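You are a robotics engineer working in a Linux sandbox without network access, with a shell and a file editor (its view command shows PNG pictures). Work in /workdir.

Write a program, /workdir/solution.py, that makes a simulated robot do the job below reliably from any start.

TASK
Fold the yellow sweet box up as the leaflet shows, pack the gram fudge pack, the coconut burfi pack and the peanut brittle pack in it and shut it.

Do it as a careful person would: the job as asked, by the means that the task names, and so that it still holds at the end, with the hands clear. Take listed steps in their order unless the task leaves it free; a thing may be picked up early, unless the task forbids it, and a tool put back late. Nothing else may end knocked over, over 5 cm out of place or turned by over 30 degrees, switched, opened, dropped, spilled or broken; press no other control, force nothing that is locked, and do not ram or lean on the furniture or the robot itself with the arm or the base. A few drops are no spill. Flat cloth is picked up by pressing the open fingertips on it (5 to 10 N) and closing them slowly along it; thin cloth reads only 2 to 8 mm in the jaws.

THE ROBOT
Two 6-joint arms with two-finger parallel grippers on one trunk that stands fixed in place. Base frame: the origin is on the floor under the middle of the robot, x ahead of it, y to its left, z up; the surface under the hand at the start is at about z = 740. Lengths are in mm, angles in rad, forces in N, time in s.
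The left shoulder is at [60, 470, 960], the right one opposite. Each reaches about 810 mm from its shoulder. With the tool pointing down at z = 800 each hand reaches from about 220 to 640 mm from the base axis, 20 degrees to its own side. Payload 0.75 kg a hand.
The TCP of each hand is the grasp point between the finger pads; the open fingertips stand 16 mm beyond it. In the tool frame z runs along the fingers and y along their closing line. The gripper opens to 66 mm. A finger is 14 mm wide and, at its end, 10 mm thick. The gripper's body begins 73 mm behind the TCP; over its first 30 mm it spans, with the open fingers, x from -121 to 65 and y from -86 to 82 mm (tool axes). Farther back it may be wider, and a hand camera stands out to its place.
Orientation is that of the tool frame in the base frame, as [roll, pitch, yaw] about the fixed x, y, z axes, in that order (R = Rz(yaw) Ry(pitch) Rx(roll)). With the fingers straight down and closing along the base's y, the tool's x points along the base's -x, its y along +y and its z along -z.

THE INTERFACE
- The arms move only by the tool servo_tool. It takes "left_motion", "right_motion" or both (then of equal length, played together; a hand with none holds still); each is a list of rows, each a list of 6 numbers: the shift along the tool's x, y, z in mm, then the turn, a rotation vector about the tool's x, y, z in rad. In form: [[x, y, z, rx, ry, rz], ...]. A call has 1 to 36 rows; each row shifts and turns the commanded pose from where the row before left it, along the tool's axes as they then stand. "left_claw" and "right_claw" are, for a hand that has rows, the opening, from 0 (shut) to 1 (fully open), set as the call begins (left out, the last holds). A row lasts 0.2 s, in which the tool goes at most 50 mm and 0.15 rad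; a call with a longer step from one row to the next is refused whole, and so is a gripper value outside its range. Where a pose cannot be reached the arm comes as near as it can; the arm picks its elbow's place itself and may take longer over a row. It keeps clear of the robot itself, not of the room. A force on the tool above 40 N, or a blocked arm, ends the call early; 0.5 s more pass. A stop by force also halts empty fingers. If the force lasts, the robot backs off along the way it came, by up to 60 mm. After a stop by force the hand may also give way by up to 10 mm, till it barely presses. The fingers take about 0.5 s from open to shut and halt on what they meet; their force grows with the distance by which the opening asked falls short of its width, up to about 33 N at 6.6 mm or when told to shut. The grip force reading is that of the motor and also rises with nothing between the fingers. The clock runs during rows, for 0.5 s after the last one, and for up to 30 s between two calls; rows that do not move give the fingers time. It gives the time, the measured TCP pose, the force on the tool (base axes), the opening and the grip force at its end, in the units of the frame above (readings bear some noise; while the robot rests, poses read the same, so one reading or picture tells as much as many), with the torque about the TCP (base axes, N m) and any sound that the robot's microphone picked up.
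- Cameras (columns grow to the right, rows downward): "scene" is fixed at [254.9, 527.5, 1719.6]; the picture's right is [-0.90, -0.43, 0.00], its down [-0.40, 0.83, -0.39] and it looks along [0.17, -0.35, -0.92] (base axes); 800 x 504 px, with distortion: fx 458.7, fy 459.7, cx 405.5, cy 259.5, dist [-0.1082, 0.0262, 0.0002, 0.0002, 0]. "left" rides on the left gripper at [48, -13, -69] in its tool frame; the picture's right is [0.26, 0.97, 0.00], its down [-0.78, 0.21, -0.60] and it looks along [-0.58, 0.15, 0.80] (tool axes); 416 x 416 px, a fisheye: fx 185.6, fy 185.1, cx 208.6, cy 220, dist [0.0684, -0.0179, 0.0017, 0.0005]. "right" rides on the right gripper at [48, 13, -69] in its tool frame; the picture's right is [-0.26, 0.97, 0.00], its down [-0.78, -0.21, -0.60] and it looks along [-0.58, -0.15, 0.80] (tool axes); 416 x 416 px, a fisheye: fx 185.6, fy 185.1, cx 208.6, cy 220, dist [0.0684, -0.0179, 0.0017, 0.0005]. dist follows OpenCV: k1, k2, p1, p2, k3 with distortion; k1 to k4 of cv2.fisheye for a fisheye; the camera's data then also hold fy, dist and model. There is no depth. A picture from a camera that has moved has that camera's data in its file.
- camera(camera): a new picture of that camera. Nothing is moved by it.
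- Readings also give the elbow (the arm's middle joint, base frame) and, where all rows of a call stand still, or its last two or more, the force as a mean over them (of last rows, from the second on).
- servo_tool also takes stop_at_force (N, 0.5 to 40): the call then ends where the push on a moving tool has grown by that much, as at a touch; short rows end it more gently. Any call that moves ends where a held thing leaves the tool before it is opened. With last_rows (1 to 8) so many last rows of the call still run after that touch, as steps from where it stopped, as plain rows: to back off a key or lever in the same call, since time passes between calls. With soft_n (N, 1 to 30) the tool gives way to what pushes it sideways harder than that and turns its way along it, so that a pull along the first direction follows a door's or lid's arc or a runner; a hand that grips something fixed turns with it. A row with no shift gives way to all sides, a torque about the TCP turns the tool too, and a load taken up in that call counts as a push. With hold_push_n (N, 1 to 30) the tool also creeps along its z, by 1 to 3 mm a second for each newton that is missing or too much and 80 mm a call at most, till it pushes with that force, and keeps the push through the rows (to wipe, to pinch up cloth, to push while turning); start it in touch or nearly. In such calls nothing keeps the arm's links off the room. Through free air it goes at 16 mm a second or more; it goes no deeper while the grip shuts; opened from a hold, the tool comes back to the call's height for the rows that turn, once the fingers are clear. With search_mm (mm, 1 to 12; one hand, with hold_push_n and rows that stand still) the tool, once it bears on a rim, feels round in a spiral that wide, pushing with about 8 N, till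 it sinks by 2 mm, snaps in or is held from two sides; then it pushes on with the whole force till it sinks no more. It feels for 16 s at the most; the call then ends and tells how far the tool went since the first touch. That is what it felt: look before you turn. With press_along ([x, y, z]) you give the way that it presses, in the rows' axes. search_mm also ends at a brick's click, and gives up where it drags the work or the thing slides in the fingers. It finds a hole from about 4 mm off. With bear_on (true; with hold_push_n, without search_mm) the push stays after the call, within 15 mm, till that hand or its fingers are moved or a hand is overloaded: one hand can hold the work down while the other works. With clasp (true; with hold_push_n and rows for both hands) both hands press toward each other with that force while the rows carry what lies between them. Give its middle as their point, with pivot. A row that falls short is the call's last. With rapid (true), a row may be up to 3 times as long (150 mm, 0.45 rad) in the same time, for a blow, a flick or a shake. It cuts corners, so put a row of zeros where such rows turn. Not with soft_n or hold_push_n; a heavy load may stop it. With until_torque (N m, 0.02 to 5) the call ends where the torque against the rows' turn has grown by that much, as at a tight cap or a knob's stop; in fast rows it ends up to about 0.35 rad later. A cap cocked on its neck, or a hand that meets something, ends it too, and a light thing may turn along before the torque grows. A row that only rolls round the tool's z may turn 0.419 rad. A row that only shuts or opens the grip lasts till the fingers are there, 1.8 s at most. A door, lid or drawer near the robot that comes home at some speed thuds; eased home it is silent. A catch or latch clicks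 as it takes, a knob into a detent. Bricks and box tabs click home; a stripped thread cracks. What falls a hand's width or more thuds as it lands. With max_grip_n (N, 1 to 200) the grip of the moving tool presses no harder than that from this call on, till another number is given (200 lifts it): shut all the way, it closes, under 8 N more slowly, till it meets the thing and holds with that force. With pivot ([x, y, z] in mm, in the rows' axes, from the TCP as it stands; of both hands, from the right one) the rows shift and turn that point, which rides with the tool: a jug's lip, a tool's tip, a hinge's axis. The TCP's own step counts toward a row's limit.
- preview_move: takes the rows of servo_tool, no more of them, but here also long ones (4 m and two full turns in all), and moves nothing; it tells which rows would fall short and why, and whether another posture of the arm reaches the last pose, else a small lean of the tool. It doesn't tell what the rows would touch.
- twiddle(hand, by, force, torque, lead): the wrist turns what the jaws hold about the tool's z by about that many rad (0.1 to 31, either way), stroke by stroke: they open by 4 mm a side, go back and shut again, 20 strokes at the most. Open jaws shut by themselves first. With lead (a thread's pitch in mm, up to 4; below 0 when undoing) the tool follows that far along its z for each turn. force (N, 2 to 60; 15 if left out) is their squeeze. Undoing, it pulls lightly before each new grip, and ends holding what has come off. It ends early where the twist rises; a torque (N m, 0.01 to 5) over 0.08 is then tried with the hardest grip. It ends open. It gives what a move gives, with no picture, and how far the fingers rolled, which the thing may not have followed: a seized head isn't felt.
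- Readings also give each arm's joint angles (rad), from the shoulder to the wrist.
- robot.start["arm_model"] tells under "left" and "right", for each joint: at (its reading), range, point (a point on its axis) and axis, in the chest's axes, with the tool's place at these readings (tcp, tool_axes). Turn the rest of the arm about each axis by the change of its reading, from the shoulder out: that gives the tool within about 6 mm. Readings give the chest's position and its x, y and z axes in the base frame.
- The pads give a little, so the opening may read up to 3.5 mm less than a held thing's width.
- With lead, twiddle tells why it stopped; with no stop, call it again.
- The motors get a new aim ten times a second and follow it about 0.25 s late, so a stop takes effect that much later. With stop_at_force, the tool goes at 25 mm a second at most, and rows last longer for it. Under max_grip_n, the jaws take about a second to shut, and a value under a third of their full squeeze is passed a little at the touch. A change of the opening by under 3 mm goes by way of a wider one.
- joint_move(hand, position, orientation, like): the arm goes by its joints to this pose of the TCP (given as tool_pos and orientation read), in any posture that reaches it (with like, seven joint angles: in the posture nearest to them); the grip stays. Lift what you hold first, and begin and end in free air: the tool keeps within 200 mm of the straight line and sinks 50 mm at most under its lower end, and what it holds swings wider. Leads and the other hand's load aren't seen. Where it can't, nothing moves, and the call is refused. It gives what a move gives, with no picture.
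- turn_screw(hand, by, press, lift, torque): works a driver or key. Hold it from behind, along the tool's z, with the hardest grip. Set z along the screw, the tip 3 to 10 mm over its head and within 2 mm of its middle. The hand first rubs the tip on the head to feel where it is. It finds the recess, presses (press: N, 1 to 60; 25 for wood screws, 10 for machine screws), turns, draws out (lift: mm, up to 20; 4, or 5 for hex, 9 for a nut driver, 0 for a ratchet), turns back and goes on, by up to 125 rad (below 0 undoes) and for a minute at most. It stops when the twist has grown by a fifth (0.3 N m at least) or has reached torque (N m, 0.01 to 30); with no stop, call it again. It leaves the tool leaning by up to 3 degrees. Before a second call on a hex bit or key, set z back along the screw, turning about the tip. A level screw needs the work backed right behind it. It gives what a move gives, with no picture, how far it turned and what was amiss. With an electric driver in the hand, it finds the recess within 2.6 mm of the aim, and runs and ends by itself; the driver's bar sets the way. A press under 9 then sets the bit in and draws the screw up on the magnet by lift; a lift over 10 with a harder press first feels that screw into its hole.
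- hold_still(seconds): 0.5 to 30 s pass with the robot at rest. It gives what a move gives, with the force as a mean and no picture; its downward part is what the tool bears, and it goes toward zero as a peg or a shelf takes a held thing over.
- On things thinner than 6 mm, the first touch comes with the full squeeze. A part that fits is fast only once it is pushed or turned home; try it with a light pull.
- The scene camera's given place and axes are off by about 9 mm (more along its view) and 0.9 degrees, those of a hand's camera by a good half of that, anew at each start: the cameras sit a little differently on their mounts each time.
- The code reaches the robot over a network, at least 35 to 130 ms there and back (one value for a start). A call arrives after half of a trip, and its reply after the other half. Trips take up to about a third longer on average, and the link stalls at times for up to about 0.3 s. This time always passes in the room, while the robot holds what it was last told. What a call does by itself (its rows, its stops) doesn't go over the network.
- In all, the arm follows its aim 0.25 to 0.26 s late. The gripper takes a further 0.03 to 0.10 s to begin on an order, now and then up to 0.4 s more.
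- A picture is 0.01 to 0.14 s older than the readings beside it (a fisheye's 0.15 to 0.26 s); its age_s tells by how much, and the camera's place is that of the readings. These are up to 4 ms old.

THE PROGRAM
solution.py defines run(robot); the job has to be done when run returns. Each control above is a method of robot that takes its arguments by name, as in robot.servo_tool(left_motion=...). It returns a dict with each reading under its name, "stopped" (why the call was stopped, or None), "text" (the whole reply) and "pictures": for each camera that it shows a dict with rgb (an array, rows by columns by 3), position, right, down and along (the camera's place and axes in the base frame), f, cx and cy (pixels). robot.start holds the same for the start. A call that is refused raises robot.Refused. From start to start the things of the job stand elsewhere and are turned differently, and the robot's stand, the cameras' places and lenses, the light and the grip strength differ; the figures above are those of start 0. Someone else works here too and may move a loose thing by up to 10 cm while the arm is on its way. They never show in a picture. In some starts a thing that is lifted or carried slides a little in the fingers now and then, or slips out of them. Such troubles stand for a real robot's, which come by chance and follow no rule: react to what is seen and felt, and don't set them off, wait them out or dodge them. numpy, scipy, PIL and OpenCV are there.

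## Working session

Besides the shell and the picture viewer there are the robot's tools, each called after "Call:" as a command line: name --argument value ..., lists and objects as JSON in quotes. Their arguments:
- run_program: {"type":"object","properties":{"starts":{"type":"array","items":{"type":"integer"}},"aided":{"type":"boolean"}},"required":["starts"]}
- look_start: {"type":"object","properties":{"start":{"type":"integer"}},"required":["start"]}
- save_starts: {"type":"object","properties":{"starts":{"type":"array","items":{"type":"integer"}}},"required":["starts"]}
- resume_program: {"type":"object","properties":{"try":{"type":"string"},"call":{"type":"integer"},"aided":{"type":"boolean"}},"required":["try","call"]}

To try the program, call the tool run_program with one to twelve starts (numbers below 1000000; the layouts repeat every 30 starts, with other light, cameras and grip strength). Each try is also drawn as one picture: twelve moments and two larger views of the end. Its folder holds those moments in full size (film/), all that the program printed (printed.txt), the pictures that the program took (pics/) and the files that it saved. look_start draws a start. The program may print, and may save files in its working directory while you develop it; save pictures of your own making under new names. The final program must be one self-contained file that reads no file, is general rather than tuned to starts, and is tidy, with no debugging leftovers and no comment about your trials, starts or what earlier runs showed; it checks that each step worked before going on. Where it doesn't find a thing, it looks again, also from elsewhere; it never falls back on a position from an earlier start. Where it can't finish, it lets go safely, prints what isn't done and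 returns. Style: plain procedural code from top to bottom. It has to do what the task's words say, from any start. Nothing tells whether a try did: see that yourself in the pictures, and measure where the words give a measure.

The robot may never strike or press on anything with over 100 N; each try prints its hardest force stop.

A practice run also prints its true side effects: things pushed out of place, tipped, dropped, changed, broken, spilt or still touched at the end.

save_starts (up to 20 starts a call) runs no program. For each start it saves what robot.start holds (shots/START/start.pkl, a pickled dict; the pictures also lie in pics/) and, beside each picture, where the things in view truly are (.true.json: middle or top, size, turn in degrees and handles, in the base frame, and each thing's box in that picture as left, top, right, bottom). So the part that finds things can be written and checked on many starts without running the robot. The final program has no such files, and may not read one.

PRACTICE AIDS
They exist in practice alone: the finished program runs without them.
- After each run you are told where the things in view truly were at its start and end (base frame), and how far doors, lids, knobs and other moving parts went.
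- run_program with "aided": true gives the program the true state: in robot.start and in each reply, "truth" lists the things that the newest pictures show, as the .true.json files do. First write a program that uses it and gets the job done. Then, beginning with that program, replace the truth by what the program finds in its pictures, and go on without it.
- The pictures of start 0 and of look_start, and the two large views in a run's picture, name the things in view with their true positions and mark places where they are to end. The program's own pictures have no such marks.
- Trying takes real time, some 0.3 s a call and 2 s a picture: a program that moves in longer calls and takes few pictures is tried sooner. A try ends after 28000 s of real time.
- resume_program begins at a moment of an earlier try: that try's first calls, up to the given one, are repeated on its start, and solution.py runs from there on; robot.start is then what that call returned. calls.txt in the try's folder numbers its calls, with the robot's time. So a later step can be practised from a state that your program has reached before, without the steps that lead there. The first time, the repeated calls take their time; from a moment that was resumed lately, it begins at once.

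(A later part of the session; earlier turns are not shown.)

```bash
cd /workdir; ./tr 060_start10 351 355 200; ./tr 060_start0 367 371 200; ./tr 060_start21 386 390 200; ./tr 060_start0 415 441 150 | sed 's/lfe=.*//; s/lw=.*//'
```

```text
351 l swing 7 tip [-254.4 -35.3 100.1] miss [2.9 -0.4 0.3] F [10.2 -10. 0.] g 0.0 li=33 lfe=94 lw=-6 rfe=-22 rbe=-39 | box [464, 363, 741] yaw -112 tilt 0
352 l curl_flap 4 tip [-257.4 -32.2 20.9] miss [0. 2.6 3.1] F [-2.2 2.3 4.] g 0.0 li=33 lfe=94 lbe=98 rfe=-22 rbe=-39 | box [464, 363, 741] yaw -112 tilt 0
353 l curl_flap 36 tip [-71.8 -32.6 102.2] miss [-0.1 2.3 1.2] F [-3.9 10.5 -2.6] g 0.0 f=81 b=86 lfe=94 lbe=98 lw=-6 rfe=-22 | box [464, 363, 741] yaw -112 tilt 0
355 l curl_flap 9 tip [-223.6 -35.6 105.9] miss [2.8 -0.7 0.4] F [8.4 -10.3 -0.2] g 0.0 li=40 lfe=94 lbe=98 lw=-6 rfe=-22 rbe=-39 | box [464, 363, 741] yaw -112 tilt 0
367 l swing 7 tip [-256.4 -34.6 88.8] miss [5.2 0.4 -2.1] F [2.4 -7.2 0.8] g 0.0 li=26 lfe=90 rfe=-19 rbe=-37 | box [454, 314, 741] yaw -91 tilt 0
368 l curl_flap 4 tip [-257.7 -35.2 7.4] miss [4. -0.1 -1.6] F [-0.9 2.6 3.] g 0.0 li=26 lfe=90 rfe=-19 rbe=-37 | box [454, 314, 741] yaw -91 tilt 0
369 l curl_flap 36 tip [-74.3 -37.6 100.3] miss [-2.7 -2.5 -0.8] F [-3.2 -6.4 1.5] g 0.0 f=80 lo=85 lt=10 li=56 lfe=90 lbe=93 lw=-9 rfe=-19 | box [454, 314, 741] yaw -91 tilt 0
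370 l curl_flap 1 tip [-69.6 -37.6 98.6] miss [2. -2.4 -2.5] F [-2.3 -7.3 4.1] g 0.0 f=80 lo=88 lt=10 li=57 lfe=90 lbe=93 lw=-9 rfe=-19 | box [454, 314, 741] yaw -91 tilt 0
386 l swing 7 tip [-255.7 -38.6 91.5] miss [5.1 -3.5 -1.6] F [3.1 -8.8 0.2] g 0.2 li=28 lfe=95 rfe=-20 rbe=-42 | box [462, 310, 741] yaw -93 tilt 0
387 l curl_flap 4 tip [-257.1 -35.9 11.9] miss [3.7 -0.9 0.9] F [-0.2 2.6 4.7] g 0.2 li=28 lfe=95 lbe=92 rfe=-20 rbe=-42 | box [462, 310, 741] yaw -93 tilt 0
388 l curl_flap 36 tip [-75.3 -36.9 102.7] miss [-3.7 -1.8 1.6] F [-3.3 -9. 2.] g 0.2 f=80 lo=81 lt=10 li=60 lfe=95 lbe=92 lw=-6 | box [462, 310, 741] yaw -93 tilt 0
389 l curl_flap 1 tip [-69.8 -36.7 101.6] miss [1.8 -1.6 0.5] F [-2.7 -8.4 2.7] g 0.2 f=80 lo=84 lt=10 li=59 lfe=95 lbe=92 lw=-6 | box [462, 310, 741] yaw -93 tilt 0
415 l swing 28 tip [-185.4 -56.2 133.3] miss [4.5 -1.3 -1.8] F [3.6 -3.9 3.] g 66.1 lo=51 lt=38 li=35 
416 l roll_side 2 tip [-173.9 -52.3 92.] miss [7.1 -0.7 0.1] F [-0.1 -1.9 4.3] g 66.1 lo=51 lt=38 li=35 
417 l settle 1 tip [-179.9 -50. 89.8] miss [1.1 1.6 -2.] F [5.2 -4.8 5.2] g 66.1 lo=51 lt=38 li=35 
418 l settle 1 tip [-182.8 -50.9 92.6] miss [-1.8 0.6 0.8] F [-3.3 6.1 -8.1] g 66.1 lo=51 lt=38 li=35 
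419 l settle 1 tip [-181.3 -50.9 93.3] miss [-0.2 0.7 1.5] F [-4.8 4.4 -7.1] g 66.1 lo=51 lt=38 li=35 
420 l roll_side 18 tip [-76.4 -28.5 86.3] miss [-2.4 3.3 3.7] F [-3.5 5.8 -5.7] g 66.1 f=91 lo=90 lt=38 li=35 
421 l press 2 tip [-74.8 -29.4 86.9] miss [-0.8 2.5 4.2] F [-3.4 5.9 -5.5] g 66.1 f=91 lo=90 lt=38 li=35 
422 l roll_side 4 tip [-84.4 -29.1 64.4] miss [-1.3 2.8 2.7] F [-5.4 2. 5.] g 37.4 f=91 lo=91 lt=54 li=45 
423 l roll_side 2 tip [-83.1 -29.5 62.2] miss [-0.8 2.3 4.8] F [-4.9 6.8 -4.] g 35.6 f=91 lo=90 lt=60 li=51 
424 l roll_side 2 tip [-85.4 -28.5 63.5] miss [-4.4 3.3 10.3] F [-0.3 -1.5 3.3] g 32.3 f=91 lo=89 lt=64 li=54 
425 l recover 6 tip [-83.3 -28.9 53.7] miss [-1.2 3.1 1.] F [-2.1 5.1 -0.5] g 34.8 f=91 lo=90 lt=68 li=58 
425 r recover 6 tip [221.3 4. 5.9] miss [5.1 1.3 0.2] F [-6.9 5.1 21.2] g 66.1 f=91 lo=90 lt=68 li=58 
426 l roll_side 2 tip [-84.3 -27.7 50.6] miss [-1.3 4.2 3.] F [-0.8 -2.8 -4.5] g 30.3 f=91 lo=90 lt=75 li=63 
427 l roll_side 2 tip [-85.3 -26.4 45.7] miss [-0.6 5.5 3.2] F [-3.1 -5. 4.4] g 25.3 f=91 b=87 lo=90 lt=84 li=65 
428 l roll_side 2 tip [-87.9 -28.4 36.6] miss [-0.5 3.7 -0.9] F [-2.4 -6.9 4.4] g 20.5 f=91 b=87 lo=90 lt=96 li=66 
429 l roll_side 1 tip [-88.9 -27.5 37.9] miss [1.7 4.4 -0.7] F [1.1 -10.4 4.7] g 18.7 f=91 b=87 lo=90 lt=92 li=73 
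430 l roll_side 13 tip [-91.3 -27.4 37.8] miss [2.8 4.5 -0.9] F [7.5 6.9 -1.7] g 16.8 f=91 b=87 lo=89 lt=86 li=83 
431 l press 4 tip [-92. -29.1 37.5] miss [2.1 2.9 -1.2] F [8.8 7.2 6.9] g 16.5 f=91 b=87 lo=89 lt=84 li=85 
432 l roll_side 1 tip [-92. -29.1 37.3] miss [2.1 2.8 -0.4] F [9. 6.9 14.6] g 16.6 f=91 b=87 lo=89 lt=84 li=85 
433 l press 3 tip [-92. -30.3 36.8] miss [2.1 1.7 -0.8] F [9.1 10.6 13.] g 16.6 f=91 b=87 lo=89 lt=84 li=86 
434 l roll_side 1 tip [-92. -30.6 36.4] miss [2.1 1.4 1.8] F [7.2 1.7 21.1] g 16.5 f=91 b=87 lo=89 lt=84 li=86 
435 l press 3 tip [-92. -31.7 34.4] miss [2.2 0.4 -0.2] F [8.5 3.6 16.4] g 16.9 f=90 b=87 lo=89 lt=83 li=86 
436 l roll_side 3 tip [-92.8 -34.3 25.2] miss [1.4 -2. -2.3] F [10.1 3.4 16.4] g 16.0 f=86 b=87 lo=89 lt=76 li=97 
437 l press 2 tip [-95.8 -37.7 20.1] miss [-1.5 -5.1 -7.4] F [8.9 6.9 11.6] g 9.5 f=83 lo=90 lt=71 li=109 
438 l roll_side 3 tip [-95.9 -36.4 18.4] miss [-1.6 -4. -0.1] F [7.6 -3.7 27.5] g 9.7 f=83 lo=90 lt=73 li=107 
439 l press 7 tip [-95.5 -28.7 21.2] miss [-1.3 3.2 2.5] F [1.1 -2.7 -3.5] g 9.1 f=83 b=87 lo=90 lt=72 li=107 
440 l set_grip 3 tip [-96.3 -24.8 24.1] miss [-2.1 7. 5.4] F [1.2 1.5 -2.6] g 36.2 f=84 b=87 lo=89 lt=71 li=95 
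441 l roll_side 4 tip [-94.8 -58.6 112.4] miss [-3.8 5.8 -0.8] F [2.2 7.4 -4.6] g 36.1 f=84 lo=52 lt=49 li=62 
```

```bash
cd /workdir; f() { ./tr $1 $2 $3 190 | grep -v ' r ' | sed -E 's/ l [a-z_]* / /; s/ (lfe|lbe|lw|rfe|rbe|lid)=[-0-9]*//g; s/\|.*//; s/tip //; s/miss //'; echo; }; f 060_start0 497 512; f 060_start21 441 460; f 060_start21 502 518;  f 060_start21 559 579
```

```text
497 2 [-85. -26.3 49.1] [-0.2 5.4 6.5] F [-5.6 -3.5 -1.7] g 25.5 f=91 lo=90 lt=67 li=80 
498 2 [-86.9 -25.2 41.5] [0.5 6.5 3.9] F [-5.7 -5.3 5.8] g 20.6 f=90 b=87 lo=90 lt=73 li=87 
499 1 [-90.2 -25.6 41.7] [0.1 6.2 3.1] F [0.4 1.6 1.1] g 17.2 f=90 b=87 lo=89 lt=73 li=94 
500 3 [-90.8 -24.2 42.7] [-0. 7.4 4.] F [-1.8 2.4 0.9] g 13.6 f=90 b=87 lo=90 lt=76 li=96 
501 13 [-93.3 -25.6 43.1] [0.9 6. 4.3] F [0.1 3.3 -5.5] g 7.4 f=90 lo=90 lt=70 li=110 
502 4 [-93.7 -27.5 42.3] [0.5 4.2 3.5] F [1.6 9.7 8.5] g 7.7 f=90 lo=90 lt=71 li=110 
503 1 [-93.7 -27.7 42.2] [0.5 4. 4.4] F [-0.5 3.8 8.4] g 7.7 f=90 lo=90 lt=71 li=109 
504 3 [-93.7 -29.1 41.5] [0.5 2.7 3.8] F [2.9 9. 12.] g 7.8 f=90 lo=90 lt=75 li=105 
505 1 [-93.8 -29.8 40.9] [0.4 2. 6.2] F [1.8 6.4 18.] g 7.7 f=90 lo=90 lt=81 li=100 
506 3 [-94. -30.8 39.1] [0.2 1. 4.4] F [4.5 6.4 17.6] g 8.1 f=90 lo=90 lt=83 li=97 
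507 3 [-94. -32.6 31.1] [0.2 -0.7 3.4] F [2.8 4.9 20.5] g 8.2 f=90 b=87 lo=90 lt=83 li=97 
508 2 [-94.1 -32.9 30.6] [0.1 -1. 2.9] F [2.7 4.9 18.9] g 8.0 f=90 b=87 lo=90 lt=83 li=97 
509 3 [-94. -31.9 25.7] [0.3 -0. 7.] F [1.3 -1.5 27.9] g 8.4 f=90 b=87 lo=90 lt=83 li=97 
510 7 [-94.1 -26.8 27.4] [0.1 4.8 8.6] F [-3. -4.6 0.] g 8.4 f=90 b=87 lo=90 lt=83 li=97 
511 3 [-92.8 -23.3 29.3] [1.3 8.2 10.5] F [-0.3 -1.1 -3.] g 36.1 f=90 b=87 lo=90 lt=82 li=97 
512 4 [-91.2 -60.6 121.9] [-0.3 3.4 8.6] F [1.9 8. -4.8] g 36.1 f=90 lo=90 lt=82 li=97 

441 4 [-84.3 -29.5 65.1] [-1.1 2.5 3.5] F [-4.2 -0.7 6.6] g 37.4 f=91 lo=91 lt=52 li=46 
442 2 [-82.6 -29.3 61.] [-0.3 2.7 3.6] F [-5.2 7.1 1.2] g 37.2 f=91 lo=91 lt=58 li=53 
443 2 [-84.3 -28.4 62.5] [-3.2 3.4 9.4] F [0.7 -3.6 2.9] g 37.7 f=91 lo=89 lt=58 li=51 
444 6 [-83.6 -28.2 52.2] [-1.5 3.8 -0.4] F [-2.9 9.9 -6.3] g 34.1 f=91 lo=90 lt=72 li=57 
445 2 [-84. -27.2 48.5] [-0.9 4.6 1.] F [-3. 9.6 -3.7] g 30.3 f=91 lo=90 lt=78 li=62 
446 2 [-84.9 -27.5 43.8] [-0. 4.4 1.3] F [-1.9 -0.3 0.5] g 26.9 f=91 lo=90 lt=85 li=64 
447 2 [-89.1 -26. 41.] [-2.8 5.8 3.4] F [1.9 4.6 -0.4] g 21.2 f=91 lo=89 lt=93 li=66 
448 6 [-86.6 -27.5 40.7] [1. 4.2 3.2] F [-2. -6.6 6.] g 24.1 f=91 lo=90 lt=94 li=62 
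449 1 [-89.6 -27.1 42.3] [1.2 4.8 3.7] F [-0. -7.1 4.3] g 17.7 f=91 lo=90 lt=93 li=71 
450 13 [-91.3 -27.2 41.7] [2.9 4.5 2.9] F [7.3 5.2 -1.3] g 17.6 f=91 lo=89 lt=92 li=74 
451 4 [-91.6 -27.8 41.7] [2.6 4. 2.9] F [8. 6.5 10.4] g 17.3 f=91 lo=89 lt=92 li=74 
452 1 [-91.6 -27.8 41.7] [2.6 4. 3.9] F [5.1 4. 10.9] g 17.3 f=91 lo=89 lt=92 li=74 
453 3 [-91.7 -29.3 41.2] [2.5 2.5 3.4] F [7.1 8.9 13.] g 17.7 f=91 lo=89 lt=92 li=74 
454 1 [-91.6 -29.4 41.1] [2.6 2.4 6.3] F [7.3 6.7 20.5] g 17.4 f=91 lo=89 lt=92 li=74 
455 3 [-91.5 -30.1 40.2] [2.7 1.8 5.4] F [7. 6.5 19.7] g 17.4 f=91 lo=89 lt=92 li=74 
456 3 [-90.9 -30.4 34.4] [3.3 1.5 6.7] F [8.1 2. 26.5] g 18.8 f=91 lo=89 lt=91 li=75 
457 2 [-90.8 -30.4 34.2] [3.3 1.5 6.5] F [6.9 2.6 26.5] g 19.0 f=91 lo=89 lt=91 li=75 
458 3 [-90.9 -30.1 26.] [3.3 1.7 7.2] F [7.7 -1.5 25.4] g 21.3 f=89 lo=89 lt=88 li=80 
459 7 [-94.4 -23.5 28.7] [-0.1 8. 9.8] F [0.4 -4.7 -0.2] g 11.4 f=89 lo=90 lt=70 li=107 
460 3 [-94.7 -23.6 28.7] [-0.5 8. 9.8] F [1. -0.7 -0.5] g 36.0 f=89 lo=89 lt=72 li=92 

502 2 [-83.3 -28.4 52.6] [-0.3 3.4 5.1] F [-4.5 1.9 -2.6] g 30.3 f=86 lo=91 lt=66 li=70 
503 2 [-84.8 -27. 48.6] [0.1 4.7 6.1] F [-4.4 -1.5 -1.9] g 25.6 f=86 lo=91 lt=71 li=77 
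504 2 [-89.5 -25.8 46.3] [-3.1 5.8 8.6] F [1.9 1.5 0.1] g 20.8 f=86 lo=89 lt=74 li=84 
505 6 [-87.3 -28. 41.8] [0.3 3.8 4.3] F [-4.2 -7.4 6.8] g 20.7 f=86 lo=90 lt=78 li=82 
506 1 [-90.9 -27.9 42.4] [-0.1 3.9 3.8] F [-0.2 1.8 0.4] g 14.6 f=86 lo=90 lt=78 li=92 
507 3 [-90.8 -27.7 42.2] [0. 4.2 3.6] F [-3.2 -7.9 7.6] g 15.0 f=86 lo=90 lt=78 li=92 
508 13 [-91.7 -26.8 42.] [2.6 4.9 3.2] F [1.6 4.3 4.2] g 13.9 f=86 lo=90 lt=76 li=95 
509 4 [-91.8 -28.8 41.3] [2.4 3.1 2.5] F [2.9 3. 13.5] g 13.1 f=86 lo=90 lt=76 li=95 
510 1 [-91.8 -28.7 41.2] [2.4 3.1 3.4] F [1.9 2.7 16.7] g 13.2 f=86 lo=90 lt=76 li=96 
511 3 [-91.6 -30.8 39.7] [2.6 1.2 2.] F [1.1 4.5 15.6] g 13.7 f=86 lo=90 lt=76 li=96 
512 1 [-91.8 -31.5 37.9] [2.5 0.5 3.2] F [3.4 4.1 20.5] g 14.3 f=86 lo=90 lt=76 li=96 
513 3 [-91.6 -32.1 36.5] [2.7 -0. 1.8] F [3.3 7.6 19.9] g 14.4 f=86 lo=90 lt=76 li=96 
514 3 [-91.4 -33. 29.2] [2.9 -0.9 1.5] F [3.8 2.8 19.8] g 15.3 f=86 lo=90 lt=75 li=97 
515 2 [-91.5 -33.6 28.5] [2.8 -1.5 0.8] F [3.9 3.6 20.] g 15.2 f=86 lo=90 lt=75 li=97 
516 3 [-92.4 -34.6 19.9] [1.9 -2.3 1.3] F [3.1 0.8 24.4] g 14.7 f=86 lo=90 lt=72 li=103 
517 7 [-92.9 -28.7 22.] [1.4 3.1 3.2] F [-1.2 -4.4 0.1] g 13.5 f=86 lo=90 lt=71 li=105 
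518 3 [-92.7 -25.6 24.9] [1.6 6.1 6.1] F [1.2 -2.2 -2.4] g 36.4 f=88 lo=89 lt=71 li=92 

559 2 [-82.6 -29.4 59.1] [-0.2 2.5 1.7] F [-3.1 5.6 -5.7] g 35.2 f=87 lo=90 lt=58 li=65 
560 2 [-82.8 -29.3 54.1] [-0.6 2.6 1.6] F [-5.7 7.5 -4.] g 33.0 f=87 lo=90 lt=62 li=69 
561 2 [-84.3 -28.5 54.3] [-2.5 3.3 6.3] F [0.4 -3.1 2.3] g 33.6 f=87 lo=88 lt=63 li=68 
562 6 [-83.1 -28.4 48.2] [-0.1 3.5 0.7] F [-4.2 9.4 -4.9] g 29.9 f=87 lo=90 lt=68 li=75 
563 2 [-84.6 -27.3 44.8] [0.2 4.5 2.4] F [-4. 2.8 -3.7] g 25.5 f=87 lo=90 lt=72 li=80 
564 2 [-88.2 -27. 42.7] [-2. 4.8 5.1] F [1.4 2.2 -0.6] g 22.6 f=87 lo=89 lt=75 li=83 
565 6 [-87. -28.7 40.3] [0.7 3.2 2.8] F [-4.3 -6.6 6.4] g 20.7 f=87 lo=90 lt=77 li=84 
566 1 [-90.8 -28.1 41.5] [0.1 3.8 2.9] F [0.4 2.6 0.5] g 14.0 f=87 lo=90 lt=74 li=98 
567 3 [-91. -28.3 40.6] [-0.2 3.6 2.] F [-0.6 -6.7 4.3] g 14.1 f=87 lo=90 lt=74 li=98 
568 13 [-93.4 -27.6 40.4] [0.8 4.2 1.6] F [1.9 5. -1.9] g 8.8 f=87 lo=90 lt=70 li=109 
569 4 [-94.2 -28.3 40.3] [0.1 3.5 1.5] F [2.1 2.7 12.8] g 7.8 f=87 lo=90 lt=71 li=109 
570 1 [-94.2 -28.4 40.3] [0.1 3.4 2.5] F [2.4 2.3 14.1] g 7.8 f=87 lo=90 lt=71 li=109 
571 3 [-94.2 -28.7 40.1] [0.1 3.2 2.4] F [3. 7.1 18.5] g 7.9 f=87 lo=90 lt=72 li=108 
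572 1 [-94.2 -28.9 40.1] [0.1 3. 5.3] F [2.8 0.2 23.7] g 7.9 f=87 lo=90 lt=72 li=108 
573 3 [-94.2 -29. 40.] [0.1 2.9 5.2] F [2.1 5.4 24.6] g 8.0 f=87 lo=90 lt=74 li=106 
574 3 [-93.7 -28.6 38.7] [0.6 3.2 10.9] F [3.7 -4.9 37.4] g 8.0 f=87 lo=90 lt=84 li=97 
575 2 [-93.7 -28.5 38.5] [0.6 3.3 10.7] F [3.6 -3.8 36.3] g 8.0 f=87 lo=90 lt=84 li=96 
576 3 [-93.7 -27.7 34.4] [0.5 4.1 15.6] F [-0.7 0.4 2.7] g 8.0 f=87 lo=90 lt=84 li=96 
578 2 [-93.6 -27.7 34.6] [0.1 0. 0.2] F [-0. 0.6 -0.8] g 7.9 f=87 lo=90 lt=84 li=96 
579 3 [-94.1 -27.5 34.8] [-0.3 0.2 0.4] F [-0.8 0.3 -1.8] g 35.6 f=87 lo=90 lt=84 li=96 
```

```bash
cd /workdir; ls; wc -l src/*.py dev/h.py; nproc; free -g
```

```text
b
dev
lastlog
pics
runs
shots
solution.py
src
start0
tmp
tr
  353 src/a_arm.py
  257 src/b_cam.py
   96 src/c_survey.py
   59 src/d_box.py
  300 src/e_track.py
  356 src/f_fold.py
  179 src/g_pack.py
  254 src/h_job.py
  111 dev/h.py
 1965 total
2
               total        used        free      shared  buff/cache   available
Mem:               3           0           3           0           0           3
Swap:              0           0           0
```

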